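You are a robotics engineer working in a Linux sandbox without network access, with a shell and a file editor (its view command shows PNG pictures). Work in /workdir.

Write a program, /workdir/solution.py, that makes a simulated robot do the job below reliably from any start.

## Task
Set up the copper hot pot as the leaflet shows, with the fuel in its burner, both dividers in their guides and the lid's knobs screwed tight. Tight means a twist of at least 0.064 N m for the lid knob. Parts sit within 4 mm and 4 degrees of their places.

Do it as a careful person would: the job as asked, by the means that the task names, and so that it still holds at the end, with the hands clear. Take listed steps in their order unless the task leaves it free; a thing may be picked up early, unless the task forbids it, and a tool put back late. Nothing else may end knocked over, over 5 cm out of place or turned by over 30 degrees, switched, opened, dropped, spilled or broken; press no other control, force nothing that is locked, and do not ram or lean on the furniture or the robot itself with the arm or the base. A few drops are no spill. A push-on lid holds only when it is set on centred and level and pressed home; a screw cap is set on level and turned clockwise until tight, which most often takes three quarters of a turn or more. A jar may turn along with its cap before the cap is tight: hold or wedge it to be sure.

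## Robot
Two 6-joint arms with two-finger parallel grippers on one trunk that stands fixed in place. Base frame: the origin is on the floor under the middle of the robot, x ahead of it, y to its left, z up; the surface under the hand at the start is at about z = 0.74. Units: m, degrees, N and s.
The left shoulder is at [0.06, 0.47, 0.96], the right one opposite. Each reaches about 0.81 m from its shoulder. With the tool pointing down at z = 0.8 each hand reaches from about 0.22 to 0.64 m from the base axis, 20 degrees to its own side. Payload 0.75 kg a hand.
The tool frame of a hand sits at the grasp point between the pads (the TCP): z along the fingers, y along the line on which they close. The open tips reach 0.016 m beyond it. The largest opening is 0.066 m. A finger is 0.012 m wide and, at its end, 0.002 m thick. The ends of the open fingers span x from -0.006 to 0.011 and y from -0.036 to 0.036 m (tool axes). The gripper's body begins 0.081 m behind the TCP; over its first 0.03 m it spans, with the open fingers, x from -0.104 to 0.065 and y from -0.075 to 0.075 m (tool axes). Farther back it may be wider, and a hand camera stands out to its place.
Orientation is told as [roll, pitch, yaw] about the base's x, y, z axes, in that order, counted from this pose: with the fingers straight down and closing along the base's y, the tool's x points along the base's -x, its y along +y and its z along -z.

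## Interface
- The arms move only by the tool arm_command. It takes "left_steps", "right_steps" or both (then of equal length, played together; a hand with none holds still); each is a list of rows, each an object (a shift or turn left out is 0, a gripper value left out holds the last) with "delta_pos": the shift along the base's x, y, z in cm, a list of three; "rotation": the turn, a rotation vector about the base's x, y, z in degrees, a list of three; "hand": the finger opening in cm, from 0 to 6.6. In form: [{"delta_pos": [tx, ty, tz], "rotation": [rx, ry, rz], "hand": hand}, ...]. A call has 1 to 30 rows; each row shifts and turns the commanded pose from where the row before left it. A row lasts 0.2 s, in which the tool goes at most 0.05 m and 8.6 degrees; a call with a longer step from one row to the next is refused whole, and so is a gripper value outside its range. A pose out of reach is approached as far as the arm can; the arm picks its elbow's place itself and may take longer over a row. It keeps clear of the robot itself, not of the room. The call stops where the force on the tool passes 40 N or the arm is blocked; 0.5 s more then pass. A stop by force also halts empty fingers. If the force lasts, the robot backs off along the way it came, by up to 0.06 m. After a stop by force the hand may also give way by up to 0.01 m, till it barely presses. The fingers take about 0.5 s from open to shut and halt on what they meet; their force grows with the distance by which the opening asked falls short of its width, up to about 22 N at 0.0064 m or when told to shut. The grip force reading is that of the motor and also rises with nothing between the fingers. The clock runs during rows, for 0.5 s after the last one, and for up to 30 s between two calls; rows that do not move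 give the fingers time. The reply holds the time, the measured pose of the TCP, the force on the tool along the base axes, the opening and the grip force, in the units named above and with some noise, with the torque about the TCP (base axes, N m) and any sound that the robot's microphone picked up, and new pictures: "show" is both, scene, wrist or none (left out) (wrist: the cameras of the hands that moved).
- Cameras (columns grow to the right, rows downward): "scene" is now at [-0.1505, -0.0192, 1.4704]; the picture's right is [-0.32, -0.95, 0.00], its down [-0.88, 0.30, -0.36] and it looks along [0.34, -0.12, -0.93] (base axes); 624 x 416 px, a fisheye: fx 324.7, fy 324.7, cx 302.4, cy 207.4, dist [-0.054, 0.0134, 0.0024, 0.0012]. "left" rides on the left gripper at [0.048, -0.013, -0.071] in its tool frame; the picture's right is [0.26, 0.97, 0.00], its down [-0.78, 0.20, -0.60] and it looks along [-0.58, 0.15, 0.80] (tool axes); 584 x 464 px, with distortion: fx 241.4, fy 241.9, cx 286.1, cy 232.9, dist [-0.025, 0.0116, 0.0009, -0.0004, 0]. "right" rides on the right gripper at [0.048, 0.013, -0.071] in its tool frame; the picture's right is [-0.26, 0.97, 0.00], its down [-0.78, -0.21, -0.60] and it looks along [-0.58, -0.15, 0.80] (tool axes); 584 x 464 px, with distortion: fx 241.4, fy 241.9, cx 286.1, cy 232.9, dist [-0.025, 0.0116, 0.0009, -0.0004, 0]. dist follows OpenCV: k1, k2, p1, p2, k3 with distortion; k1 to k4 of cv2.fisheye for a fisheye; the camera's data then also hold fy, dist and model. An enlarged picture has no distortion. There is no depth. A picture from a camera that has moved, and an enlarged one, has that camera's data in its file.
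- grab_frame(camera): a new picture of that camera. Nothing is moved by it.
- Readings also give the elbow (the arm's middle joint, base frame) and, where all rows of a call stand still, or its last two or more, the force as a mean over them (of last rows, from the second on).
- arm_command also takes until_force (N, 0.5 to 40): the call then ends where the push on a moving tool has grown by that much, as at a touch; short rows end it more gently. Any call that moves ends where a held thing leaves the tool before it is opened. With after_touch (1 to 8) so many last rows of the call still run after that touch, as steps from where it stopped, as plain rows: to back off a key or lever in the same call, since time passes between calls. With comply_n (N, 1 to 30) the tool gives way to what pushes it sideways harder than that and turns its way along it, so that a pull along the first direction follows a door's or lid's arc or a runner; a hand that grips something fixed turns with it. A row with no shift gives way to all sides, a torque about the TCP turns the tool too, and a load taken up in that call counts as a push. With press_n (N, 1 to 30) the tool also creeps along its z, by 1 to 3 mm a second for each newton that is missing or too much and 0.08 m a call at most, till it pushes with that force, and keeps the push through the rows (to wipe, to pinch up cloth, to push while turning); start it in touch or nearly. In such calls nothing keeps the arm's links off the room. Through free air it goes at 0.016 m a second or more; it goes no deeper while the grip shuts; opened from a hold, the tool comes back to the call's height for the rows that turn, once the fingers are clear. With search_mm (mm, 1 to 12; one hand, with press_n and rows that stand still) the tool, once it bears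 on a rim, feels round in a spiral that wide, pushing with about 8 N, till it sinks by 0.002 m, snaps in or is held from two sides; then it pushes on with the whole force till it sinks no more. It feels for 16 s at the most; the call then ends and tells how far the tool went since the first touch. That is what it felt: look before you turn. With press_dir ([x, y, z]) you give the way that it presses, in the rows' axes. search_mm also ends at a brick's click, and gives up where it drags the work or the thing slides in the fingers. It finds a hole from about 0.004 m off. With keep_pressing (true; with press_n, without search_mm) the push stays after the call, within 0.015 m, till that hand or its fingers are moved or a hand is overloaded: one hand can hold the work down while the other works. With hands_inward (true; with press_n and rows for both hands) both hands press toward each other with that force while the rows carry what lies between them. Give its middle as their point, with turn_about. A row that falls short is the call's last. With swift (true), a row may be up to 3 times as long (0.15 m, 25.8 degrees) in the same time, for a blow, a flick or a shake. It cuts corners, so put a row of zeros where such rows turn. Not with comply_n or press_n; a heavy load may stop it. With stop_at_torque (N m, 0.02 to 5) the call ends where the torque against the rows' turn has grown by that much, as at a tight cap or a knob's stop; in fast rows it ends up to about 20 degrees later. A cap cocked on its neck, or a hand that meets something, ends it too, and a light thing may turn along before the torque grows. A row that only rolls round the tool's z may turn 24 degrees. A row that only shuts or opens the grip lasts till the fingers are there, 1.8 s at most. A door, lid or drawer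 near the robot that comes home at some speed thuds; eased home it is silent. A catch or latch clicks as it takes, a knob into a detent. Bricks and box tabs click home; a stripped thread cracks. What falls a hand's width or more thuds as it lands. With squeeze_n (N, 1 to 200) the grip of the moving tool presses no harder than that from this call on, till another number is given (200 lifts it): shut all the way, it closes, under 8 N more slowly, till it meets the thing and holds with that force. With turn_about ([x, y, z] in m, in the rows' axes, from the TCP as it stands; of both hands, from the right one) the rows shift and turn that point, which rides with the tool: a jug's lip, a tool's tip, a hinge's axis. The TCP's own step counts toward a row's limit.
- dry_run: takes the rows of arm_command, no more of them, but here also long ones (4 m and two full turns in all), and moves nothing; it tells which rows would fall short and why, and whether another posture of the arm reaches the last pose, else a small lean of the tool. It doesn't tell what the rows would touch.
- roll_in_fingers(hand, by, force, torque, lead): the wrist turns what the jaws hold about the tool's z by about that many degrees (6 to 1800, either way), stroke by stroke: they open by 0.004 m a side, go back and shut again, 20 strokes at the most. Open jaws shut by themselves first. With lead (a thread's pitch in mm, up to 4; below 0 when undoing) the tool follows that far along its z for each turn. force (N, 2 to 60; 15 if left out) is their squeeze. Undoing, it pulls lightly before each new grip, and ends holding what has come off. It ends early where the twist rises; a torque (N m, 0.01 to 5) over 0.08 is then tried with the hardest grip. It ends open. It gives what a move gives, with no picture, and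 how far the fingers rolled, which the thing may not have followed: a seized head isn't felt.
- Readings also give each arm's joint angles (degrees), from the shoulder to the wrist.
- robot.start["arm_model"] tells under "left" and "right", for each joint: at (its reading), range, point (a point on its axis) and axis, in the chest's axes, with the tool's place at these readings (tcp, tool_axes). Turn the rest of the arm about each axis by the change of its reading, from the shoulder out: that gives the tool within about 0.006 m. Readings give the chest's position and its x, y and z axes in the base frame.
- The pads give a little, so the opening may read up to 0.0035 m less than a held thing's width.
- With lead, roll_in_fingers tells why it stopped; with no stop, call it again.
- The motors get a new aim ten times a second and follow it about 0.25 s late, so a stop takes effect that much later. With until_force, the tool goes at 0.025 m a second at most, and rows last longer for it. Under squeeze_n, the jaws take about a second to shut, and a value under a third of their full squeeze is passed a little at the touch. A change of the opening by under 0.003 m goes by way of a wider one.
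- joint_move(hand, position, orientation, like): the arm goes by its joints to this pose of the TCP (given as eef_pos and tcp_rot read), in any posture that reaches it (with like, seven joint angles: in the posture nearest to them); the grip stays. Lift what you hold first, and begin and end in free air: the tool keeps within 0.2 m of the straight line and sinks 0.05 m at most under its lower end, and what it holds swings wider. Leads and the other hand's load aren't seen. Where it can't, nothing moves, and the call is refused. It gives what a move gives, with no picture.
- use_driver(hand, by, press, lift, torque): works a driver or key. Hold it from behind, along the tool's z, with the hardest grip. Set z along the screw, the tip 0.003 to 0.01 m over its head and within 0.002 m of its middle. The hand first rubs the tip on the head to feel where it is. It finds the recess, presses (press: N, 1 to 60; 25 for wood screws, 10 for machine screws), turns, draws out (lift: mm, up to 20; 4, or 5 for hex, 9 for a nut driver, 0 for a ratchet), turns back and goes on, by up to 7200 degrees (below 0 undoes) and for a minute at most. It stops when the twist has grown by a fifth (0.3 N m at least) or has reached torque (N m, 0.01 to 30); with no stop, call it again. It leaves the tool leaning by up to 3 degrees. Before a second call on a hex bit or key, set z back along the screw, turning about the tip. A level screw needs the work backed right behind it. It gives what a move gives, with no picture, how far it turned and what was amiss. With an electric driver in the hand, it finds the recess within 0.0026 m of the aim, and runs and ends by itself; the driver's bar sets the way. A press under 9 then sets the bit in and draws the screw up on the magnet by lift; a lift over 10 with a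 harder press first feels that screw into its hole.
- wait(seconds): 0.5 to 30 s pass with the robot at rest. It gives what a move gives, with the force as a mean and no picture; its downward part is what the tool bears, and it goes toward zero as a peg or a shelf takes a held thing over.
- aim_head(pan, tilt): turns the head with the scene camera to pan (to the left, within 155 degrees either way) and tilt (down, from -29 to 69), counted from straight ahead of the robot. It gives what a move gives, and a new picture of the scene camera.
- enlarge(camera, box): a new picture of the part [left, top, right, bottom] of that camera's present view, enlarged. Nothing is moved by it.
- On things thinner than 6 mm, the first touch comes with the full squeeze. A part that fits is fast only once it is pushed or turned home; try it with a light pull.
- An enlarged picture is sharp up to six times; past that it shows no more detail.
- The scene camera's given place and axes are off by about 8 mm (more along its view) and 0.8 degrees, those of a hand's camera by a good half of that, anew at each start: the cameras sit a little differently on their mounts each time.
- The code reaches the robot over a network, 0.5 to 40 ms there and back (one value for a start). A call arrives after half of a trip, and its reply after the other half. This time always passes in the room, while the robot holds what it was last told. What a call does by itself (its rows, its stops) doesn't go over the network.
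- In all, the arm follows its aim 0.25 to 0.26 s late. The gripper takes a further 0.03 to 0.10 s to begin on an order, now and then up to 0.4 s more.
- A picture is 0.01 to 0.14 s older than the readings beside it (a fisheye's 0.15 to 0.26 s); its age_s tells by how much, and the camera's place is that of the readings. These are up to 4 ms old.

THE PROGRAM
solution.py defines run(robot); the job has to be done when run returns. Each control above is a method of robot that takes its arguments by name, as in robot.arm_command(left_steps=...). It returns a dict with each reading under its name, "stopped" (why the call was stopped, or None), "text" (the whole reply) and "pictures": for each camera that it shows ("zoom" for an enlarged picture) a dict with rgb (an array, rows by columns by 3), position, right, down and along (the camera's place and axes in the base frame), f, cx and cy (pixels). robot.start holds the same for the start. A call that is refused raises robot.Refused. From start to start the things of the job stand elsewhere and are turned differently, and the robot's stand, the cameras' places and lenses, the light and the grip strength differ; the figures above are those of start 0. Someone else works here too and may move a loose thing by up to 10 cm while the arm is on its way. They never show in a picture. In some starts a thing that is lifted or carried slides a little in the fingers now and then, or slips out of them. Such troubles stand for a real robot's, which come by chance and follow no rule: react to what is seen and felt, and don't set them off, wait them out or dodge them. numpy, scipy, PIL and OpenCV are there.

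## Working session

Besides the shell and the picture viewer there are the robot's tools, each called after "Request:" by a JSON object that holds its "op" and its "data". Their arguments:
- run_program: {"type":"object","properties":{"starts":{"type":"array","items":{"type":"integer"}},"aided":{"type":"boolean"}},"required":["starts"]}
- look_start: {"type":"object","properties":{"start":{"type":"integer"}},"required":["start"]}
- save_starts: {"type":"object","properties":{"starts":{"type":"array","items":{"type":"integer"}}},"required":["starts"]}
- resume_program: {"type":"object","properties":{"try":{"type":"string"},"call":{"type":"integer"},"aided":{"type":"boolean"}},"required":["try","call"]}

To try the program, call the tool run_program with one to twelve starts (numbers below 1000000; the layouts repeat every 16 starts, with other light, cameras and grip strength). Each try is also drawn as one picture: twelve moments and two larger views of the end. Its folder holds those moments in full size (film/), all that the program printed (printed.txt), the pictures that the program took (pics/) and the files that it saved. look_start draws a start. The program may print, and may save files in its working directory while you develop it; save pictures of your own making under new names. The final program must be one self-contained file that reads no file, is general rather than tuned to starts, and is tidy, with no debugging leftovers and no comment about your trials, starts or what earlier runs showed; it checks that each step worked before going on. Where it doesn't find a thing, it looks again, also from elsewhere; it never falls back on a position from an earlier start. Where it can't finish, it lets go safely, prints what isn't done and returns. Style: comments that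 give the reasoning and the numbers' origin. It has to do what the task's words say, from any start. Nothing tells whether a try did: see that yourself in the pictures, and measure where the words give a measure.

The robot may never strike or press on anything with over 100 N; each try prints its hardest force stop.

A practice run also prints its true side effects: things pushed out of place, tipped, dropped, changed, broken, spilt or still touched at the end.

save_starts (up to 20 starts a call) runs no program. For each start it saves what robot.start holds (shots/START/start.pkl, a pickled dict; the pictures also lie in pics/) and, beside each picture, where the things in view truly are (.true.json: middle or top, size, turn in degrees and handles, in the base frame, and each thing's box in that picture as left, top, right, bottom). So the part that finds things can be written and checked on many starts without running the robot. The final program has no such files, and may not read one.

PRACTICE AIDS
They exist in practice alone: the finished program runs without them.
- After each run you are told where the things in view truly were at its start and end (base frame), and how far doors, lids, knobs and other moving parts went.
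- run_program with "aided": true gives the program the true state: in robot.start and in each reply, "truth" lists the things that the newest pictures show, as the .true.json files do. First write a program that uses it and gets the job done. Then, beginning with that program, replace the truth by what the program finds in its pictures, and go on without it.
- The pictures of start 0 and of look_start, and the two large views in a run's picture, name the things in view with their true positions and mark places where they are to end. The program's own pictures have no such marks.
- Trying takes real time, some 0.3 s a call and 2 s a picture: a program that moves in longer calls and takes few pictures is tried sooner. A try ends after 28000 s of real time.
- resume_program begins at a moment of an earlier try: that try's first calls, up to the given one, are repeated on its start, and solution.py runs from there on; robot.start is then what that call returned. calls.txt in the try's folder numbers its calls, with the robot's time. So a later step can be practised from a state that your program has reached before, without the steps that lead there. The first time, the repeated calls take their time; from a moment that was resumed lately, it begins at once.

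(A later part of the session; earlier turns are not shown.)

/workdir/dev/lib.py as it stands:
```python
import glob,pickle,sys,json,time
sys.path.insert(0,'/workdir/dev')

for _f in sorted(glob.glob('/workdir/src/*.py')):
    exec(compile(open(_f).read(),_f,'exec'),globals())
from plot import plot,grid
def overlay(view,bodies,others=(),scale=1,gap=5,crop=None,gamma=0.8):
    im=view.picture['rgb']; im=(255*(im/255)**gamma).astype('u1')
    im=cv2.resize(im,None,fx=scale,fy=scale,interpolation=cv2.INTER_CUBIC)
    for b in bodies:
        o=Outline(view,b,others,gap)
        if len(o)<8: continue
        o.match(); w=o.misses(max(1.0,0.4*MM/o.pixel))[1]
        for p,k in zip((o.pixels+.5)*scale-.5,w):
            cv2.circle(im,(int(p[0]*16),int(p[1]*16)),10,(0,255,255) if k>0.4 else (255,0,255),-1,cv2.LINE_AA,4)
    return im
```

Request:
{"op": "run_program", "data": {"starts": [200,201,202,203,204,205,206,207,208,209,210,211]}}

```text
start 200: the program ran to its end; ended at 1354 s after 847 calls; force stops 0; side effects: none; picture: runs/027_start200/film.png
truly, at the start (base frame, m): hot pot base middle [0.524, 0.09, 0.747], turned -93.0 degrees; burner cup middle [0.292, 0.085, 0.754], turned 86.0 degrees; fuel tablet middle [0.373, 0.132, 0.75], turned -51.0 degrees; flame ring middle [0.343, -0.13, 0.756], turned 47.0 degrees; pot stand middle [0.348, 0.467, 0.778], turned 67.0 degrees; copper pot middle [0.528, 0.378, 0.804], turned -88.0 degrees; broth divider middle [0.331, 0.291, 0.765], turned -88.0 degrees; broth divider middle [0.387, 0.293, 0.765], turned -88.0 degrees; copper lid middle [0.544, -0.245, 0.76], turned -90.0 degrees; chimney pipe middle [0.412, -0.239, 0.77], turned -26.0 degrees; chimney cap middle [0.332, -0.371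, 0.754], turned 9.0 degrees; lid knob middle [0.527, -0.025, 0.754], turned -111.0 degrees; lid knob middle [0.578, -0.114, 0.758], turned -163.0 degrees; burner tray middle [0.476, -0.19, 0.746], turned -90.0 degrees; pot tray middle [0.456, 0.375, 0.748], turned -88.0 degrees
truly, at the end (base frame, m): hot pot base middle [0.337, 0.068, 0.747], turned -89.0 degrees; pot stand middle [0.337, 0.067, 0.779], turned 124.0 degrees; copper pot middle [0.337, 0.067, 0.864], turned -99.0 degrees; copper lid middle [0.336, 0.067, 0.873], turned 81.0 degrees; chimney pipe middle [0.337, 0.066, 0.937], turned -48.0 degrees; chimney cap middle [0.337, 0.066, 0.969], turned 140.0 degrees; lid knob middle [0.28, 0.076, 0.888], turned 44.0 degrees; lid knob middle [0.393, 0.058, 0.888], turned -54.0 degrees; pot tray middle [0.456, 0.375, 0.748], turned -88.0 degrees; burner tray middle [0.476, -0.19, 0.746], turned -90.0 degrees
The hot pot is set up.

start 201: the program ran to its end; ended at 1353 s after 872 calls; force stops 0; side effects: none; picture: runs/027_start201/film.png
truly, at the start (base frame, m): hot pot base middle [0.494, 0.073, 0.747], turned -86.0 degrees; burner cup middle [0.319, -0.008, 0.754], turned -126.0 degrees; fuel tablet middle [0.356, -0.156, 0.755], turned -90.0 degrees; flame ring middle [0.47, -0.107, 0.756], turned 2.0 degrees; pot stand middle [0.356, 0.441, 0.778], turned -141.0 degrees; copper pot middle [0.536, 0.397, 0.804], turned -92.0 degrees; broth divider middle [0.333, 0.324, 0.765], turned -92.0 degrees; broth divider middle [0.389, 0.322, 0.765], turned -92.0 degrees; copper lid middle [0.544, -0.245, 0.76], turned -90.0 degrees; chimney pipe middle [0.342, -0.243, 0.77], turned -91.0 degrees; chimney cap middle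 [0.478, -0.457, 0.754], turned 115.0 degrees; lid knob middle [0.431, -0.294, 0.758], turned -124.0 degrees; lid knob middle [0.412, -0.062, 0.758], turned 175.0 degrees; burner tray middle [0.476, -0.19, 0.746], turned -90.0 degrees; pot tray middle [0.464, 0.4, 0.748], turned -92.0 degrees
truly, at the end (base frame, m): hot pot base middle [0.331, 0.062, 0.747], turned -88.0 degrees; pot stand middle [0.332, 0.062, 0.779], turned 63.0 degrees; copper pot middle [0.332, 0.061, 0.864], turned -103.0 degrees; copper lid middle [0.332, 0.06, 0.873], turned -105.0 degrees; chimney pipe middle [0.333, 0.062, 0.937], turned 5.0 degrees; chimney cap middle [0.333, 0.062, 0.969], turned -99.0 degrees; lid knob middle [0.277, 0.074, 0.888], turned -78.0 degrees; lid knob middle [0.387, 0.046, 0.888], turned -154.0 degrees; pot tray middle [0.464, 0.4, 0.748], turned -92.0 degrees; burner tray middle [0.476, -0.19, 0.746], turned -90.0 degrees
The hot pot is set up.

start 202: the program ran to its end; ended at 1278 s after 834 calls; force stops 0; side effects: none; picture: runs/027_start202/film.png
truly, at the start (base frame, m): hot pot base middle [0.425, 0.048, 0.747], turned 94.0 degrees; burner cup middle [0.339, -0.352, 0.759], turned 175.0 degrees; fuel tablet middle [0.295, -0.174, 0.755], turned 12.0 degrees; flame ring middle [0.534, -0.153, 0.756], turned -5.0 degrees; pot stand middle [0.318, 0.41, 0.778], turned 174.0 degrees; copper pot middle [0.482, 0.317, 0.804], turned -92.0 degrees; broth divider middle [0.279, 0.245, 0.765], turned -92.0 degrees; broth divider middle [0.335, 0.242, 0.765], turned -92.0 degrees; copper lid middle [0.494, -0.295, 0.76], turned -90.0 degrees; chimney pipe middle [0.643, -0.275, 0.765], turned -123.0 degrees; chimney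 cap middle [0.41, -0.513, 0.754], turned -103.0 degrees; lid knob middle [0.29, 0.067, 0.753], turned 121.0 degrees; lid knob middle [0.553, 0.035, 0.753], turned 82.0 degrees; burner tray middle [0.426, -0.24, 0.746], turned -90.0 degrees; pot tray middle [0.41, 0.32, 0.748], turned -92.0 degrees
truly, at the end (base frame, m): hot pot base middle [0.342, 0.056, 0.747], turned 96.0 degrees; pot stand middle [0.343, 0.055, 0.779], turned 132.0 degrees; copper pot middle [0.344, 0.055, 0.864], turned -102.0 degrees; copper lid middle [0.344, 0.054, 0.873], turned 78.0 degrees; chimney pipe middle [0.344, 0.055, 0.937], turned -84.0 degrees; chimney cap middle [0.345, 0.055, 0.969], turned -131.0 degrees; lid knob middle [0.288, 0.065, 0.888], turned 96.0 degrees; lid knob middle [0.4, 0.042, 0.888], turned -157.0 degrees; pot tray middle [0.41, 0.32, 0.748], turned -92.0 degrees; burner tray middle [0.426, -0.24, 0.746], turned -90.0 degrees
Trouble: the chimney pipe is not where it was.
The hot pot is set up.

start 203: the program ran to its end; ended at 492 s after 296 calls; force stops 0; side effects: none; picture: runs/027_start203/film.png
truly, at the start (base frame, m): hot pot base middle [0.537, 0.146, 0.747], turned 88.0 degrees; burner cup middle [0.4, 0.198, 0.754], turned -147.0 degrees; fuel tablet middle [0.335, 0.105, 0.75], turned 77.0 degrees; flame ring middle [0.498, -0.048, 0.756], turned 103.0 degrees; pot stand middle [0.421, 0.492, 0.778], turned -92.0 degrees; copper pot middle [0.586, 0.521, 0.805], turned 84.0 degrees; broth divider middle [0.383, 0.348, 0.765], turned -92.0 degrees; broth divider middle [0.439, 0.346, 0.765], turned -92.0 degrees; copper lid middle [0.576, -0.192, 0.76], turned -90.0 degrees; chimney pipe middle [0.4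, -0.358, 0.765], turned -171.0 degrees; chimney cap middle [0.624, -0.029, 0.759], turned -39.0 degrees; lid knob middle [0.393, -0.077, 0.758], turned 152.0 degrees; lid knob middle [0.373, -0.017, 0.758], turned -34.0 degrees; burner tray middle [0.509, -0.137, 0.746], turned -90.0 degrees; pot tray middle [0.514, 0.424, 0.748], turned -92.0 degrees
truly, at the end (base frame, m): hot pot base middle [0.375, 0.104, 0.747], turned 91.0 degrees; burner cup middle [0.376, 0.105, 0.76], turned -149.0 degrees; flame ring middle [0.375, 0.105, 0.778], turned 92.0 degrees; pot stand middle [0.421, 0.492, 0.778], turned -92.0 degrees; copper pot middle [0.586, 0.521, 0.805], turned 84.0 degrees; broth divider middle [0.383, 0.348, 0.765], turned -92.0 degrees; broth divider middle [0.439, 0.346, 0.765], turned -92.0 degrees; copper lid middle [0.576, -0.192, 0.76], turned -90.0 degrees; chimney pipe middle [0.4, -0.358, 0.765], turned -171.0 degrees; chimney cap middle [0.624, -0.029, 0.759], turned -39.0 degrees; lid knob middle [0.393, -0.077, 0.758], turned 152.0 degrees; lid knob middle [0.373, -0.017, 0.758], turned -34.0 degrees; pot tray middle [0.514, 0.424, 0.748], turned -92.0 degrees
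Trouble: no hand can get the chimney cap to its place.
Trouble: no hand can get the chimney cap to its place.
Trouble: no hand can get the chimney cap to its place.
Trouble: no hand can get the chimney cap to its place.
Trouble: no hand can get the chimney cap to its place.
Trouble: no hand can get the chimney cap to its place.
Trouble: no hand can get the chimney cap to its place.
Trouble: no hand can get the chimney cap to its place.
Trouble: no hand can get the chimney cap to its place.
Not done: pot stand, pot, divider, divider, lid, lid knob, lid knob, chimney pipe, chimney cap

start 204: the program ran to its end; ended at 1364 s after 858 calls; force stops 0; side effects: none; picture: runs/027_start204/film.png
truly, at the start (base frame, m): hot pot base middle [0.456, 0.137, 0.747], turned -93.0 degrees; burner cup middle [0.306, -0.028, 0.759], turned -90.0 degrees; fuel tablet middle [0.309, -0.352, 0.75], turned 55.0 degrees; flame ring middle [0.273, 0.139, 0.751], turned -116.0 degrees; pot stand middle [0.315, 0.456, 0.778], turned 25.0 degrees; copper pot middle [0.483, 0.435, 0.804], turned -87.0 degrees; broth divider middle [0.288, 0.344, 0.765], turned -87.0 degrees; broth divider middle [0.344, 0.347, 0.765], turned -87.0 degrees; copper lid middle [0.494, -0.195, 0.76], turned -90.0 degrees; chimney pipe middle [0.399, -0.386, 0.765], turned 130.0 degrees; chimney cap middle [0.354, -0.179, 0.759], turned -76.0 degrees; lid knob middle [0.221, -0.14, 0.753], turned -20.0 degrees; lid knob middle [0.506, -0.069, 0.758], turned 175.0 degrees; burner tray middle [0.426, -0.14, 0.746], turned -90.0 degrees; pot tray middle [0.411, 0.431, 0.748], turned -87.0 degrees; hot pot leaflet middle [0.711, 0.13, 0.873], turned -89.0 degrees
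truly, at the end (base frame, m): hot pot base middle [0.295, 0.1, 0.747], turned -88.0 degrees; pot stand middle [0.296, 0.099, 0.779], turned -70.0 degrees; copper pot middle [0.296, 0.098, 0.864], turned -105.0 degrees; copper lid middle [0.295, 0.097, 0.873], turned 76.0 degrees; chimney pipe middle [0.296, 0.098, 0.937], turned -76.0 degrees; chimney cap middle [0.297, 0.098, 0.969], turned -135.0 degrees; lid knob middle [0.24, 0.111, 0.888], turned -34.0 degrees; lid knob middle [0.351, 0.083, 0.888], turned -112.0 degrees; pot tray middle [0.411, 0.431, 0.748], turned -87.0 degrees
Trouble: the right arm was stopped in row 17 (right hand): the held thing left the tool; the commanded pose is now the measured one.
The hot pot is set up.

start 205: the program ran to its end; ended at 1143 s after 713 calls; force stops 0; side effects: none; picture: runs/027_start205/film.png
truly, at the start (base frame, m): hot pot base middle [0.528, 0.037, 0.747], turned -97.0 degrees; burner cup middle [0.447, -0.148, 0.759], turned -124.0 degrees; fuel tablet middle [0.372, -0.269, 0.755], turned -89.0 degrees; flame ring middle [0.369, 0.06, 0.751], turned -135.0 degrees; pot stand middle [0.409, 0.433, 0.778], turned -53.0 degrees; copper pot middle [0.576, 0.329, 0.804], turned -97.0 degrees; broth divider middle [0.369, 0.273, 0.765], turned -97.0 degrees; broth divider middle [0.424, 0.266, 0.765], turned -97.0 degrees; copper lid middle [0.583, -0.322, 0.761], turned 50.0 degrees; chimney pipe middle [0.361, -0.144, 0.77], turned 108.0 degrees; chimney cap middle [0.398, -0.386, 0.759], turned -102.0 degrees; lid knob middle [0.599, -0.133, 0.758], turned 140.0 degrees; lid knob middle [0.432, -0.28, 0.758], turned 145.0 degrees; burner tray middle [0.495, -0.257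, 0.746], turned -85.0 degrees; pot tray middle [0.505, 0.338, 0.748], turned -97.0 degrees
truly, at the end (base frame, m): hot pot base middle [0.371, 0.086, 0.747], turned -95.0 degrees; pot stand middle [0.372, 0.085, 0.779], turned -173.0 degrees; copper pot middle [0.371, 0.086, 0.864], turned -96.0 degrees; copper lid middle [0.372, 0.087, 0.873], turned 83.0 degrees; chimney pipe middle [0.361, -0.144, 0.77], turned 108.0 degrees; chimney cap middle [0.398, -0.386, 0.759], turned -102.0 degrees; lid knob middle [0.525, -0.193, 0.758], turned 109.0 degrees; lid knob middle [0.428, 0.08, 0.888], turned 177.0 degrees; pot tray middle [0.505, 0.338, 0.748], turned -97.0 degrees; burner tray middle [0.495, -0.257, 0.746], turned -85.0 degrees
Trouble: the right arm was stopped in row 21 (right hand): the held thing left the tool; the commanded pose is now the measured one.
Trouble: the left arm was stopped in row 15 (left hand): the held thing left the tool; the commanded pose is now the measured one.
Trouble: the left arm was stopped in row 16 (left hand): the held thing left the tool; the commanded pose is now the measured one.
Trouble: the lid knob is not where it was.
Trouble: no hand can get the lid knob to its place.
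Trouble: no hand can get the lid knob to its place.
Trouble: no hand can get the lid knob to its place.
Trouble: no hand can get the lid knob to its place.
Trouble: no hand can get the lid knob to its place.
Trouble: no hand can get the lid knob to its place.
Trouble: no hand can get the lid knob to its place.
Trouble: no hand can get the lid knob to its place.
Not done: lid knob, chimney pipe, chimney cap

start 206: the program ran to its end; ended at 1182 s after 700 calls; force stops 0; side effects: none; picture: runs/027_start206/film.png
truly, at the start (base frame, m): hot pot base middle [0.476, 0.085, 0.747], turned -90.0 degrees; burner cup middle [0.391, -0.085, 0.759], turned 129.0 degrees; fuel tablet middle [0.422, -0.212, 0.755], turned 117.0 degrees; flame ring middle [0.301, 0.087, 0.751], turned -42.0 degrees; pot stand middle [0.345, 0.406, 0.778], turned -88.0 degrees; copper pot middle [0.54, 0.411, 0.805], turned 172.0 degrees; broth divider middle [0.317, 0.259, 0.765], turned -88.0 degrees; broth divider middle [0.373, 0.262, 0.765], turned -88.0 degrees; copper lid middle [0.544, -0.245, 0.76], turned -90.0 degrees; chimney pipe middle [0.343, -0.226, 0.77], turned 169.0 degrees; chimney cap middle [0.424, -0.417, 0.754], turned 54.0 degrees; lid knob middle [0.423, -0.312, 0.758], turned 108.0 degrees; lid knob middle [0.611, 0.115, 0.753], turned 117.0 degrees; burner tray middle [0.476, -0.19, 0.746], turned -90.0 degrees; pot tray middle [0.442, 0.344, 0.748], turned -88.0 degrees
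truly, at the end (base frame, m): hot pot base middle [0.35, 0.067, 0.747], turned -86.0 degrees; burner cup middle [0.351, 0.066, 0.76], turned -168.0 degrees; flame ring middle [0.351, 0.066, 0.778], turned 29.0 degrees; pot stand middle [0.351, 0.066, 0.779], turned 117.0 degrees; copper pot middle [0.35, 0.067, 0.864], turned 79.0 degrees; copper lid middle [0.351, 0.068, 0.873], turned 77.0 degrees; chimney pipe middle [0.343, -0.226, 0.77], turned 169.0 degrees; chimney cap middle [0.424, -0.417, 0.754], turned 54.0 degrees; lid knob middle [0.406, 0.055, 0.888], turned 169.0 degrees; lid knob middle [0.52, 0.123, 0.753], turned 63.0 degrees; pot tray middle [0.442, 0.344, 0.748], turned -88.0 degrees; burner tray middle [0.476, -0.19, 0.746], turned -90.0 degrees
Trouble: the lid knob is not where it was.
Trouble: no hand can get the lid knob to its place.
Trouble: no hand can get the lid knob to its place.
Trouble: no hand can get the lid knob to its place.
Trouble: the lid knob is out of reach.
Trouble: the lid knob is out of reach.
Trouble: the lid knob is out of reach.
Trouble: no hand can get the lid knob to its place.
Trouble: no hand can get the lid knob to its place.
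Not done: lid knob, chimney pipe, chimney cap

start 207: the program ran to its end; ended at 1439 s after 927 calls; force stops 0; side effects: none; picture: runs/027_start207/film.png
truly, at the start (base frame, m): hot pot base middle [0.476, 0.096, 0.747], turned -94.0 degrees; burner cup middle [0.279, 0.148, 0.754], turned 105.0 degrees; fuel tablet middle [0.306, -0.156, 0.755], turned -90.0 degrees; flame ring middle [0.394, -0.085, 0.756], turned -90.0 degrees; pot stand middle [0.32, 0.451, 0.778], turned -92.0 degrees; copper pot middle [0.512, 0.436, 0.805], turned -3.0 degrees; broth divider middle [0.282, 0.307, 0.765], turned -92.0 degrees; broth divider middle [0.338, 0.305, 0.765], turned -92.0 degrees; copper lid middle [0.494, -0.245, 0.76], turned -90.0 degrees; chimney pipe middle [0.324, 0.053, 0.765], turned -134.0 degrees; chimney cap middle [0.426, -0.416, 0.754], turned -114.0 degrees; lid knob middle [0.329, -0.232, 0.758], turned 139.0 degrees; lid knob middle [0.371, -0.163, 0.758], turned 154.0 degrees; burner tray middle [0.426, -0.19, 0.746], turned -90.0 degrees; pot tray middle [0.413, 0.383, 0.748], turned -92.0 degrees; hot pot leaflet middle [0.712, 0.036, 0.873], turned -91.0 degrees
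truly, at the end (base frame, m): hot pot base middle [0.326, 0.049, 0.747], turned -96.0 degrees; pot stand middle [0.327, 0.049, 0.779], turned -46.0 degrees; copper pot middle [0.327, 0.048, 0.864], turned -100.0 degrees; copper lid middle [0.327, 0.047, 0.873], turned -99.0 degrees; chimney pipe middle [0.327, 0.047, 0.937], turned -105.0 degrees; chimney cap middle [0.328, 0.046, 0.969], turned -3.0 degrees; lid knob middle [0.271, 0.056, 0.888], turned -124.0 degrees; lid knob middle [0.384, 0.037, 0.888], turned -168.0 degrees; pot tray middle [0.413, 0.383, 0.748], turned -92.0 degrees; burner tray middle [0.426, -0.19, 0.746], turned -90.0 degrees
Trouble: the left arm was stopped in row 2 (left hand): the held thing left the tool; the commanded pose is now the measured one.
The hot pot is set up.

start 208: the program ran to its end; ended at 1274 s after 852 calls; force stops 0; side effects: none; picture: runs/027_start208/film.png
truly, at the start (base frame, m): hot pot base middle [0.374, 0.026, 0.747], turned -11.0 degrees; burner cup middle [0.306, -0.128, 0.759], turned -90.0 degrees; fuel tablet middle [0.292, -0.196, 0.755], turned -70.0 degrees; flame ring middle [0.378, -0.147, 0.756], turned -2.0 degrees; pot stand middle [0.316, 0.381, 0.778], turned -1.0 degrees; copper pot middle [0.493, 0.29, 0.804], turned -90.0 degrees; broth divider middle [0.292, 0.211, 0.765], turned -90.0 degrees; broth divider middle [0.348, 0.211, 0.765], turned -90.0 degrees; copper lid middle [0.494, -0.295, 0.76], turned -90.0 degrees; chimney pipe middle [0.316, -0.282, 0.77], turned -90.0 degrees; chimney cap middle [0.33, -0.477, 0.754], turned 174.0 degrees; lid knob middle [0.536, -0.008, 0.753], turned -102.0 degrees; lid knob middle [0.633, -0.305, 0.753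], turned 144.0 degrees; burner tray middle [0.426, -0.24, 0.746], turned -90.0 degrees; pot tray middle [0.421, 0.291, 0.748], turned -90.0 degrees; hot pot leaflet middle [0.721, 0.031, 0.873], turned -94.0 degrees
truly, at the end (base frame, m): hot pot base middle [0.312, 0.053, 0.747], turned -12.0 degrees; pot stand middle [0.313, 0.053, 0.779], turned 80.0 degrees; copper pot middle [0.314, 0.053, 0.864], turned -103.0 degrees; copper lid middle [0.314, 0.052, 0.873], turned -104.0 degrees; chimney pipe middle [0.314, 0.052, 0.937], turned 15.0 degrees; chimney cap middle [0.314, 0.052, 0.969], turned 134.0 degrees; lid knob middle [0.369, 0.038, 0.888], turned -11.0 degrees; lid knob middle [0.259, 0.066, 0.888], turned -97.0 degrees; pot tray middle [0.421, 0.291, 0.748], turned -90.0 degrees; burner tray middle [0.426, -0.24, 0.746], turned -90.0 degrees
The hot pot is set up.

start 209: the program ran to its end; ended at 1386 s after 894 calls; force stops 0; side effects: none; picture: runs/027_start209/film.png
truly, at the start (base frame, m): hot pot base middle [0.484, 0.093, 0.747], turned 174.0 degrees; burner cup middle [0.301, 0.078, 0.754], turned 52.0 degrees; fuel tablet middle [0.375, -0.152, 0.755], turned -88.0 degrees; flame ring middle [0.417, -0.064, 0.756], turned 4.0 degrees; pot stand middle [0.367, 0.452, 0.778], turned -90.0 degrees; copper pot middle [0.534, 0.388, 0.804], turned -90.0 degrees; broth divider middle [0.335, 0.307, 0.765], turned -90.0 degrees; broth divider middle [0.391, 0.308, 0.765], turned -90.0 degrees; copper lid middle [0.537, -0.231, 0.76], turned -88.0 degrees; chimney pipe middle [0.359, -0.423, 0.765], turned 52.0 degrees; chimney cap middle [0.378, -0.225, 0.759], turned 180.0 degrees; lid knob middle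 [0.426, -0.145, 0.758], turned -171.0 degrees; lid knob middle [0.314, -0.148, 0.758], turned 33.0 degrees; burner tray middle [0.467, -0.178, 0.746], turned -88.0 degrees; pot tray middle [0.462, 0.388, 0.748], turned -90.0 degrees
truly, at the end (base frame, m): hot pot base middle [0.324, 0.065, 0.747], turned 176.0 degrees; pot stand middle [0.324, 0.065, 0.779], turned -28.0 degrees; copper pot middle [0.325, 0.064, 0.864], turned -102.0 degrees; copper lid middle [0.325, 0.063, 0.873], turned -103.0 degrees; chimney pipe middle [0.326, 0.064, 0.937], turned -170.0 degrees; chimney cap middle [0.326, 0.065, 0.969], turned -52.0 degrees; lid knob middle [0.38, 0.05, 0.888], turned -63.0 degrees; lid knob middle [0.269, 0.076, 0.888], turned 95.0 degrees; pot tray middle [0.462, 0.388, 0.748], turned -90.0 degrees; burner tray middle [0.467, -0.178, 0.746], turned -88.0 degrees
Trouble: the right arm was stopped in row 8 (right hand): the held thing left the tool; the commanded pose is now the measured one.
Trouble: the right arm was stopped in row 8 (right hand): the held thing left the tool; the commanded pose is now the measured one.
The hot pot is set up.

start 210: the program ran to its end; ended at 1211 s after 762 calls; force stops 0; side effects: none; picture: runs/027_start210/film.png
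truly, at the start (base frame, m): hot pot base middle [0.426, 0.068, 0.747], turned -89.0 degrees; burner cup middle [0.556, 0.057, 0.754], turned -108.0 degrees; fuel tablet middle [0.372, -0.162, 0.755], turned 127.0 degrees; flame ring middle [0.438, -0.08, 0.756], turned -176.0 degrees; pot stand middle [0.313, 0.413, 0.778], turned -94.0 degrees; copper pot middle [0.478, 0.419, 0.804], turned -91.0 degrees; broth divider middle [0.27, 0.268, 0.765], turned -90.0 degrees; broth divider middle [0.326, 0.268, 0.765], turned -90.0 degrees; copper lid middle [0.494, -0.245, 0.76], turned -90.0 degrees; chimney pipe middle [0.471, -0.431, 0.765], turned -15.0 degrees; chimney cap middle [0.338, -0.249, 0.759], turned 47.0 degrees; lid knob middle [0.28, 0.151, 0.753], turned -33.0 degrees; lid knob middle [0.472, -0.359, 0.753], turned -52.0 degrees; burner tray middle [0.426, -0.19, 0.746], turned -90.0 degrees; pot tray middle [0.398, 0.348, 0.748], turned -90.0 degrees; hot pot leaflet middle [0.721, 0.139, 0.873], turned -88.0 degrees
truly, at the end (base frame, m): hot pot base middle [0.347, 0.055, 0.747], turned -88.0 degrees; pot stand middle [0.348, 0.055, 0.779], turned -133.0 degrees; copper pot middle [0.348, 0.055, 0.864], turned -102.0 degrees; copper lid middle [0.348, 0.054, 0.873], turned 77.0 degrees; chimney pipe middle [0.349, 0.055, 0.937], turned -41.0 degrees; chimney cap middle [0.348, 0.054, 0.969], turned -19.0 degrees; lid knob middle [0.293, 0.066, 0.888], turned 17.0 degrees; lid knob middle [0.404, 0.041, 0.888], turned 10.0 degrees; pot tray middle [0.398, 0.348, 0.748], turned -90.0 degrees; burner tray middle [0.426, -0.19, 0.746], turned -90.0 degrees
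The hot pot is set up.

start 211: the program ran to its end; ended at 1285 s after 780 calls; force stops 0; side effects: none; picture: runs/027_start211/film.png
truly, at the start (base frame, m): hot pot base middle [0.344, 0.02, 0.747], turned 7.0 degrees; burner cup middle [0.292, -0.128, 0.759], turned 18.0 degrees; fuel tablet middle [0.303, -0.363, 0.755], turned -177.0 degrees; flame ring middle [0.544, -0.14, 0.756], turned -36.0 degrees; pot stand middle [0.311, 0.377, 0.778], turned 157.0 degrees; copper pot middle [0.479, 0.333, 0.804], turned -94.0 degrees; broth divider middle [0.274, 0.268, 0.765], turned -94.0 degrees; broth divider middle [0.329, 0.264, 0.765], turned -94.0 degrees; copper lid middle [0.494, -0.295, 0.76], turned -90.0 degrees; chimney pipe middle [0.488, 0.005, 0.765], turned -51.0 degrees; chimney cap middle [0.309, -0.455, 0.754], turned -63.0 degrees; lid knob middle [0.283, -0.199, 0.758], turned 73.0 degrees; lid knob middle [0.715, -0.228, 0.753], turned -36.0 degrees; pot tray middle [0.407, 0.338, 0.748], turned -94.0 degrees; burner tray middle [0.426, -0.24, 0.746], turned -90.0 degrees; hot pot leaflet middle [0.729, 0.074, 0.873], turned -85.0 degrees
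truly, at the end (base frame, m): hot pot base middle [0.322, 0.058, 0.747], turned 6.0 degrees; pot stand middle [0.322, 0.057, 0.779], turned 8.0 degrees; copper pot middle [0.322, 0.056, 0.864], turned -104.0 degrees; copper lid middle [0.323, 0.055, 0.873], turned -104.0 degrees; chimney pipe middle [0.323, 0.057, 0.937], turned -64.0 degrees; chimney cap middle [0.323, 0.058, 0.969], turned -122.0 degrees; lid knob middle [0.378, 0.041, 0.888], turned 163.0 degrees; lid knob middle [0.268, 0.069, 0.888], turned 70.0 degrees; pot tray middle [0.407, 0.338, 0.748], turned -94.0 degrees; burner tray middle [0.426, -0.24, 0.746], turned -90.0 degrees
The hot pot is set up.
```

```bash
cd /workdir; cp solution.py /tmp/sol_027.py; cat dev/t_plan.py; cat dev/t_flow.py; ls runs/027_start205 runs/027_start205/film; ls runs/027_start205/pics | tail -4
```

```text
from layouts import *
def desc(T): return '%d/%d'%(round(np.arctan2(-T[0,1],T[1,1])/DEG),round(np.arcsin(-T[2,0])/DEG))
class FH:
    def pick(s,arm,part,grasp): s.part=part; s.out+=' %s%s(%s)'%(arm.side[0].upper(),part.kind.name.split()[-1],desc(part.T@grasp))
    def place(s,arm,goal): s.part.T=goal.T; s.out+='' if goal.is_seat else '>lid' if goal.parent else '>(%.2f,%.2f)'%tuple(goal.T[:2,3])
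    def drag(s,arm,part,grasp,pull): s.out+=' %sdrag%.0f(%s)'%(arm.side[0].upper(),length(pull)/MM,desc(part.T@grasp)); part.T=shifted(part.T,pull)
for s in range(int(sys.argv[1]),int(sys.argv[2])):
    T=layout(s); H=FH(); H.out=''; J=Job(T,H); t=time.time()
    def mv(part,price,arm,grasp,goal): H.pick(arm,part,grasp); H.place(arm,goal); part.seated=goal.is_seat; H.out+='%.1f'%price
    J.move=mv
    try:
        for k in range(30):
            p=next((p for p in T.parts if not p.seated),None)
            if p is None: break
            J.step(p)
    except Trouble as e: H.out+=' FAIL '+str(e)
    print(s,H.out,'%.0fs'%(time.time()-t),flush=True)
"""control-flow test with a perfect kinematic robot and no vision"""
import lib
from layouts import *
class Rob:
    Refused=KeyError
    def __init__(s,arms): s.arms={a.side:a for a in arms}; s.T={a.side:a.forward(a.aim) for a in arms}; s.op={'left':.066,'right':.066}; s.n=0; s.width=0; s.sq=200; s.fail=()
    def rep(s):
        r={'stopped':None}; s.n+=1
        for h,a in s.arms.items():
            q=a.backward(s.T[h]); T=a.forward(q+a.sag(q)-a.bias)
            r.update({h+'_eef_pos':T[:3,3],h+'_tcp_rot':Rotation.from_matrix(T[:3,:3]@FINGERS_DOWN).as_euler('xyz',degrees=True),h+'_opening':s.op[h],h+'_torque':[0,0,s.sq/120],h+'_joint angles':[0]*7})
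        return r
    def joint_move(s,hand,position,orientation,like): s.T[hand]=pose(position,Rotation.from_euler('xyz',orientation,degrees=True).as_matrix()@FINGERS_DOWN); return s.rep()
    def arm_command(s,squeeze_n=None,**k):
        s.sq=squeeze_n or s.sq
        for h in s.arms:
            for row in k.get(h+'_steps',[]):
                s.T[h]=nudged(s.T[h],np.r_[np.array(row['delta_pos'])/100,np.array(row['rotation'])*DEG])
                if 'hand' in row: s.op[h]=row['hand']/100 or s.width
        r=s.rep()
        if s.n in s.fail: r['stopped']='blocked'
        return r
for n in range(int(sys.argv[1]),int(sys.argv[2])):
    T=layout(n); R=Rob(T.arms); R.fail=[int(a) for a in sys.argv[3:]]
    for a in T.arms: a.robot=R; a.jump(a.rest)
    T.look=lambda *a,**k:[]; T.make_sure=T.update=T.locate_turns=lambda *a:None; lib.matched=lambda o:1; T.shown=lambda *a:1; T.sits_at=lambda p,s,v:length(p.at-s[:3,3])<.004
    H=Hands(T); J=Job(T,H); rr=H.reach_round; out=[]
    def reach(arm,part,grasp): R.width=part.kind.width; out.append(arm.side[0]+':'+part.kind.name.split()[-1]); rr(arm,part,grasp)
    H.reach_round=reach; vp=lib.viewpoint
    def view(arms,table,part):
        a,P=vp(arms,table,part); out.append('(%s %d/%d %d)'%(a.side[0],round(np.arctan2(-P[0,1],P[1,1])/DEG),round(np.arcsin(-P[2,0])/DEG),(apply(P,TIP)-part.centre)[2]/MM)); return a,P
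    lib.viewpoint=view
    t=time.time(); print(n,[p.kind.name for p in J.work()],R.n,' '.join(out),'%.0fs'%(time.time()-t)); lib.viewpoint=vp
runs/027_start205:
calls.txt
film
film.png
pics
printed.txt
solution.py

runs/027_start205/film:
00_0s.png
01_73s.png
02_138s.png
03_200s.png
04_305s.png
05_434s.png
06_613s.png
07_727s.png
08_852s.png
09_1016s.png
10_1101s.png
11_1143s.png
752_zoom.json
752_zoom.png
753_scene.json
753_scene.png
```

```bash
cd /workdir; cat src/40_arm.py
```

```text
# ---------------------------------------------------------------- the arms

FINGERS_DOWN = np.diag([-1.0, 1.0, -1.0])    # tool axes at roll = pitch = yaw = 0
TIP = np.array([3.7, 0.0, 16.0]) * MM        # the point between the fingertips, in tool axes
TIP_HALF_WIDTH = 4.9 * MM
JOINT_LOW = np.array([-150, -60, 16, -80, 18, -168]) * DEG         # inside the stops, and clear of
JOINT_HIGH = np.array([150, 76, 150, 80, 120, 168]) * DEG          # a straight elbow or wrist
LEAST_BEND = 11 * DEG
GIVE = 5 * DEG
TWIST_UNITS = np.array([MM] * 3 + [DEG] * 3)


def tool_pose(tips, yaw, tilt=0.0):
    """The tool with its fingertips at `tips`, pointing down and by `tilt` toward `yaw`."""
    return pose(tips, rot_z(yaw) @ rot_y(-tilt) @ FINGERS_DOWN) @ pose(-TIP)


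@functools.lru_cache(None)
def finger_blocks(opening_mm, pad=0.0):
    """The two wedge-shaped fingers, grown by `pad` mm."""
    half, blocks = opening_mm / 2, []
    for s in (-1, 1):
        root = (-27 - pad, 27 + pad, s * (half + 6 - pad), s * (half + 31 + pad))
        end = (-1.2 - pad, 8.6 + pad, s * (half - 0.4 * pad), s * (half + 2 + pad))
        blocks += [block(-52, 16 + pad, root, end), block(-72, -44, root)]
    return blocks


def fingertip_lines(opening):
    """The fingertips' outline as the hand's own camera sees it."""
    half, lines = opening / MM / 2, []
    for s in (-1, 1):
        lines += [Rod((8.8, s * (half + 2.4), 15), (13.1, s * (half + 11.3), -6)),
                  Rod((-1.55, s * (half + 0.1), 15), (-9.0, s * (half + 2.1), -6)),
                  Rod((0.3, s * half, 16), (7.1, s * half, 16))]
    return lines


HAND_BLOCKS = [block(-98, -72, (-22, 20, -75, 75)),        # rail
               block(-215, -84, (-40, 32, -30, 30)),       # motors and wrist
               block(-136, -92, (-108, -40, -24, 24))]     # bracket opposite the camera
CAMERA_BLOCK = block(-92, -70, (20, 64, -25, 25))

HAND_SKIN = np.vstack([solid.skin(14 * MM) for solid in HAND_BLOCKS + [CAMERA_BLOCK]])
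FOREARM_SKIN = block(-300, 25, (-30, 30, -35, 35)).skin(25 * MM)    # from the wrist, z away from the elbow
LIMB_BLOCK = block(-340, 45, (-50, 50, -55, 55))                    # all that either limb may hide


@functools.lru_cache(None)
def finger_skin(opening_mm):
    points = np.vstack([solid.skin(5 * MM) for solid in finger_blocks(opening_mm)])
    return points[(points[:, 2] > -15 * MM) | (np.arange(len(points)) % 4 == 0)]


class Trouble(Exception):
    """A step did not work out."""


class Arm:
    """One arm: where its hand truly is, and how to get it somewhere in spite of friction."""

    # Expected sizes of the errors of the readings: joint zeros, gravity sag and gear error
    # (degrees), then shift (mm) and turn (degrees) of the shoulder and of the tool.
    ERROR_SIZES = np.array([1, 1, 1, 3, 3, 2] + [0, 1, 1, 1, 1, 0] + [0.4] * 6
                           + [8, 8, 8, 0.6, 0.6, 0.6] + [1, 1, 3, 0.5, 0.5, 1], float)

    def __init__(self, robot, side):
        self.robot, self.side = robot, side
        model = robot.start["arm_model"][side]
        points = np.array(model["point"])
        self.shoulder = points[1] + robot.start["chest position"]
        self.links = length(np.diff([points[1], points[3], points[5], model["tcp"]], axis=0))
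        self.hand = Body(np.eye(4), middle=(0, 0, -0.1), span=0.17)
        self.limbs = [Body(np.eye(4), [LIMB_BLOCK], (0, 0, -0.15), 0.21) for _ in range(2)]
        self.errors, self.unknown, self.sightings = np.zeros(len(self.ERROR_SIZES)), np.eye(len(self.ERROR_SIZES)), []
        self.fix, self.fixed_at = np.zeros(6), np.zeros(6)
        self.held, self.hold, self.picked_at, self.load = None, None, None, 0.0
        self.note(robot.start)
        self.aim, self.aim_is_exact, self.bias = self.q.copy(), False, np.zeros(6)
        self.mount = self.camera_mount(robot.start["pictures"][side])
        self.sign = np.sign(self.shoulder[1])
        self.wall = np.inf    # the y of the wall along the table's left end, once that has been seen
        # At rest the hand is high before its shoulder, where it hides nothing from the head's camera.
        self.rest = self.backward(tool_pose([0.29, 0.47 * self.sign, 1.01], 0))

    def camera_mount(self, picture):
        """Where the camera truly sits on the hand, from the way it sees the fingertips."""
        told = inverse(self.forward(self.q)) @ told_pose(picture)
        tips, camera = Body(np.eye(4), fingertip_lines(self.opening)), Body(told)
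        view, fits = View(picture, camera, np.eye(4)), []
        belief = Belief(camera, spread((6, 6, 10), 0.5, pose(0, told[:3, :3])))
        for depth in np.arange(-27, 28, 3) * MM:
            camera.T = start = told @ pose(depth * UP)
            outline = Outline(view, tips, gap=2)
            for shift in likely_shifts([outline], 50, 2):
                camera.T = start @ pose([*(-shift * length(TIP - camera.at) / view.focal), 0])
                fit_poses([(view, tips)], [belief], slacks=(5, 3, 1.5, 1))
                fits.append((Outline(view, tips, gap=2).match(), camera.T))
        return max(fits, key=lambda fit: fit[0])[1]

    # -- kinematics

    def forward(self, q):
        """The tool's pose as read at joint angles q."""
        upper = rot_z(q[0]) @ rot_y(q[1])
        fore = upper @ rot_y(q[2])
        tool = fore @ rot_z(q[3]) @ rot_y(q[4]) @ rot_z(q[5])
        return pose(self.shoulder + self.links @ [upper[:, 2], fore[:, 2], tool[:, 2]], tool)

    def backward(self, T, least_bend=0.0):
        """The elbow-up joint angles at which the tool reads T; a stretched arm if too far."""
        upper, fore, _ = self.links
        wrist = self.wrist(T)
        bend = np.arccos(np.clip((wrist @ wrist - upper ** 2 - fore ** 2) / (2 * upper * fore), -1, 1))
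        bend = max(bend, least_bend)
        swing = np.arctan2(wrist[1], wrist[0])
        lean = (np.arctan2(length(wrist[:2]), wrist[2])
                - np.arctan2(fore * np.sin(bend), upper + fore * np.cos(bend)))
        W = (rot_z(swing) @ rot_y(lean + bend)).T @ T[:3, :3]
        return np.array([swing, lean, bend, np.arctan2(W[1, 2], W[0, 2]),
                         np.arccos(np.clip(W[2, 2], -1, 1)), np.arctan2(W[2, 1], -W[2, 0])])

    def limb_poses(self, T):
        """The far ends of upper arm and forearm when the hand is at T."""
        q = self.backward(T)
        upper = pose(self.shoulder, rot_z(q[0]) @ rot_y(q[1])) @ pose(self.links[0] * UP)
        return upper, upper @ pose(0, rot_y(q[2])) @ pose(self.links[1] * UP)

    def gravity(self, q):
        """The arm's own weight on each joint; 1 is a typical load."""
        fore = rot_y(q[1] + q[2])
        pointing = (fore @ rot_z(q[3]) @ rot_y(q[4]))[:, 2]
        elbow = self.links[0] * np.sin(q[1])
        beyond = self.links[1] * fore[0, 2] + 0.1 * pointing[0]
        droop = np.array([-pointing[1], pointing[0], 0])
        return np.array([0, (elbow + 0.7 * beyond) / 0.42, beyond / 0.3, droop @ fore[:, 2],
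                         droop @ (fore @ rot_z(q[3]))[:, 1], 0])

    def modelled(self, q, errors):
        zero, sag, gear, shoulder, tool = errors.reshape(5, 6)
        T = shifted(self.forward(q + (zero + sag * self.gravity(q) + gear * q) * DEG), -self.shoulder)
        return (nudged(pose(self.shoulder), shoulder * TWIST_UNITS) @ T
                @ nudged(np.eye(4), tool * TWIST_UNITS))

    def true_pose(self, q):
        """The model, plus what it missed at the last look; that counts only near that posture."""
        away = (q - self.fixed_at) / (np.array([25, 35, 50, 60, 60, 90]) * DEG)
        return nudged(self.modelled(q, self.errors), self.fix * np.exp(-(away @ away) ** 2))

    def wrist(self, T):
        return T[:3, 3] - self.links[2] * T[:3, 2] - self.shoulder

    def nearest_joints(self, T, rounds=3, give=GIVE):
        """The joint readings that put the hand truly at T. Where the arm is too short for that,
        the fingers lean outward by up to `give`, and beyond that it falls short."""
        q = self.backward(T, LEAST_BEND)
        for _ in range(rounds):
            read = self.forward(q) @ inverse(self.true_pose(q)) @ T
            wrist = self.wrist(read)
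            missing = length(wrist) - self.links[:2].sum() * np.cos(JOINT_LOW[2] / 2 + DEG)
            if missing > 0:
                lever = np.cross(read[:3, 2], unit(wrist)) * (self.links[2] + TIP[2])
                lean = unit(lever) * min(missing / length(lever), give)
                read = nudged(read @ pose(TIP), np.r_[0, 0, 0, lean]) @ pose(-TIP)
            q = self.backward(read, LEAST_BEND)
        return q

    def strain(self, T, give=0.0):
        """How awkward it is to hold the hand at T: 1 near a joint's limit, infinite past it."""
        if length(self.wrist(T)) > self.links[:2].sum() + 0.04:
            return np.inf
        if T[1, 3] > self.wall - 0.23 and apply(T, HAND_SKIN)[:, 1].max() > self.wall:
            return np.inf
        q = self.nearest_joints(T, 1, give)
        room = np.minimum(q - JOINT_LOW, JOINT_HIGH - q) / (np.array([10, 10, 22, 70, 30, 110]) * DEG)
        return np.inf if room.min() < 0 else float((np.clip(1 - room, 0, 1) ** 2).sum())

    def error_slopes(self):
        now = self.modelled(self.q, self.errors)
        return np.array([twist_between(now, self.modelled(self.q, self.errors + 0.01 * step))
                         for step in np.diag(self.ERROR_SIZES)]).T / 0.01

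    def doubt(self):
        """The covariance of the hand's pose before a look: from what is not yet learnt, and from
        what the model leaves out, which is about 1.5 mm and half a degree."""
        slopes = self.error_slopes()
        return slopes @ self.unknown @ slopes.T + spread(1.5 + 0.2 * self.load, 0.6)

    def learn(self, covariance):
        """Take in that the hand was seen at hand.T, and refit the errors of the readings."""
        whiten = np.linalg.inv(np.linalg.cholesky(covariance + spread(0.7, 0.2)))
        if self.load < 2:
            older = [s for s in self.sightings if np.abs(s[0] - self.q).max() > 3 * DEG]
            self.sightings = older[-50:] + [(self.q, self.hand.T, whiten, whiten @ self.error_slopes())]
            for _ in range(3):
                normal = np.eye(len(self.errors))
                pull = -self.errors / np.maximum(self.ERROR_SIZES, 1e-9)
                for q, T, scale, rows in self.sightings:
                    miss = scale @ twist_between(self.modelled(q, self.errors), T)
                    weight = 1 / np.sqrt(1 + miss @ miss / 12)    # one bad look must not spoil it
                    normal += weight * rows.T @ rows
                    pull += weight * rows.T @ miss
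                self.unknown = np.linalg.inv(normal)
                self.errors = self.errors + self.ERROR_SIZES * (self.unknown @ pull)
        self.fix = twist_between(self.modelled(self.q, self.errors), self.hand.T)
        self.fixed_at = self.q

    @property
    def is_resting(self):
        return np.abs(self.q - self.rest).max() < 8 * DEG

    def bearing(self, point):
        return np.arctan2(point[1] - self.shoulder[1], point[0] - self.shoulder[0])

    # -- moving

    def note(self, reply):
        self.reply = reply
        axes = Rotation.from_euler("xyz", reply[self.side + "_tcp_rot"], degrees=True).as_matrix()
        self.q = self.backward(pose(reply[self.side + "_eef_pos"], axes @ FINGERS_DOWN))
        self.opening = reply[self.side + "_opening"]
        self.hand.T = self.true_pose(self.q)
        self.hand.solids = finger_blocks(round(self.opening / MM), 1.5) + HAND_BLOCKS
        for limb, T in zip(self.limbs, self.limb_poses(self.hand.T)):
            limb.T = T
        if self.held is not None:
            self.held.T = self.hand.T @ self.hold

    def sag(self, q):
        """How far the middle of each joint's dead band lies beyond its aim. The shoulder gives way
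        to the arm's weight by 1.75 degrees, and to a load by 0.29 more for each N m."""
        reach = length((self.forward(q)[:3, 3] - self.shoulder)[:2])
        shoulder = 1.75 * self.gravity(q)[1] + 0.29 * self.load * reach
        return np.array([0, shoulder, 0.03 * self.load, 0, 0.2, 0]) * DEG + self.bias

    def stiction(self, q):
        """Half the width of each joint's dead band."""
        return np.array([0.15, 0.35 + 0.9 * self.gravity(q)[1] + 0.03 * self.load, 0.3, 0.2, 0.22, 0.22]) * DEG

    def jump(self, q):
        """Go by the joints through free air. Rows count from the last aim, so this is the way
        to get to know that exactly."""
        T = self.forward(q)
        angles = Rotation.from_matrix(T[:3, :3] @ FINGERS_DOWN).as_euler("xyz", degrees=True)
        try:
            self.note(self.robot.joint_move(hand=self.side, position=T[:3, 3].tolist(), orientation=angles.tolist(),
                                            like=list(self.reply[self.side + "_joint angles"])))
            self.aim, self.aim_is_exact = q.copy(), True
        except self.robot.Refused:
            self.play([q])

    def play(self, aims, opening=None, **options):
        """Send joint aims as rows, one each or more where a row would be too long.
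        The fingers move in the last two."""
        rows = []
        for aim in aims:
            step = twist_between(self.forward(self.aim), self.forward(aim))
            count = int(max(length(step[:3]) / 0.049, length(step[3:]) / (8.4 * DEG))) + 1
            rows += [{"delta_pos": (step[:3] * 100 / count).tolist(), "rotation": (step[3:] / DEG / count).tolist()}
                     for _ in range(count)]
            self.aim = aim
        for row in rows[-2:] if opening is not None else ():
            row["hand"] = float(np.clip(opening * 100, 0, 6.6))
        for first in range(0, len(rows), 30):
            steps = {self.side + "_steps": rows[first:first + 30]}
            self.note(self.robot.arm_command(**steps, **options))
            if stopped := self.reply["stopped"]:
                self.aim, self.aim_is_exact = self.q.copy(), False
                if self.held or "left the tool" not in stopped:
                    raise Trouble(f"the {self.side} arm was {stopped}")
                # An empty hand that brushed a part and left it may simply go on.
                return self.play(aims[int(length(np.array(aims) - self.q).argmin()):], opening, **options)

    def glide(self, *poses, step=8 * MM, opening=None, touching=False):
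        """Go straight from pose to pose; it ends within 1 to 3 mm of the last.

        Each joint's aim leads it by its dead band, and is then relaxed to the band's middle.
        What is missed in free air is allowed for from then on.
        """
        path = [self.q]
        for start, end in zip((self.hand.T,) + poses, poses):
            twist = twist_between(start, end)
            count = int(max(length(twist[:3]) / step, length(twist[3:]) / (8 * DEG))) + 1
            path += [self.nearest_joints(nudged(start, twist * k / count)) for k in range(1, count + 1)]
        aims = [q - self.sag(q) + np.clip((q - before) / (0.02 * DEG), -1, 1) * self.stiction(q)
                for before, q in zip(path, path[1:])]
        self.play(aims + [aims[-1], path[-1] - self.sag(path[-1])], opening)
        if not touching:
            self.bias = np.clip(self.bias + np.clip(0.5 * (self.q - path[-1]), -0.4 * DEG, 0.4 * DEG), -1.5 * DEG, 1.5 * DEG)

    def settle(self, T, across=0.5, up=1.2, turn=1.0, point=TIP, pulses=12):
        """Bring `point` of the tool to where T has it, within so many mm and degrees.

        A steady push makes a joint stick and then jump. So each joint gets a pulse of one row
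        to the edge of its dead band and is relaxed to the middle again, where it does not creep.
        It gives up where something is in the way.
        """
        goal, band = T @ pose(point), self.stiction(self.q)
        for pulse in range(pulses + 1):
            now = self.hand.T @ pose(point)
            miss = twist_between(now, goal)
            if (length(miss[:2]) < across * MM and abs(miss[2]) < up * MM
                    and length(miss[3:]) < turn * DEG):
                return True
            slopes = np.array([twist_between(now, self.true_pose(self.q + 1e-5 * e) @ pose(point))
                               for e in np.eye(6)]).T / 1e-5
            lag = self.aim + self.sag(self.q) - self.q
            if pulse == pulses or length(slopes[:3] @ (lag - np.clip(lag, -1.5 * band, 1.5 * band))) > 7 * MM:
                return False
            weight = 2 / (np.array([across, across, up, turn, turn, turn]) * TWIST_UNITS)
            freedom = np.array([1, 1, 2, 2, 2, 4]) * DEG
            for _ in range(2):
                system = np.vstack([slopes * weight[:, None], np.diag(1 / freedom)])
                step = np.linalg.lstsq(system, np.r_[miss * weight, np.zeros(6)], rcond=None)[0]
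                if abs(miss[2]) < 0.8 * up * MM and abs(step[1]) < 0.15 * DEG:
                    freedom[1] /= 300    # the shoulder is the coarsest: leave it alone if possible
            middle = self.aim + 0.85 * step
            self.play([middle + np.clip(step / (0.04 * DEG), -1, 1) * band, middle])

    def view(self):
        """A picture from the hand, taken at rest along with new readings."""
        self.play([self.aim], show="wrist")
        return View(self.reply["pictures"][self.side], self.hand, self.mount)

    def relax(self):
        """Aim at where the arm is, so that it pushes on nothing."""
        self.play([self.q - self.sag(self.q)])

    def grip(self, opening, rows=2, **options):
        self.play([self.aim] * rows, opening, **options)
```

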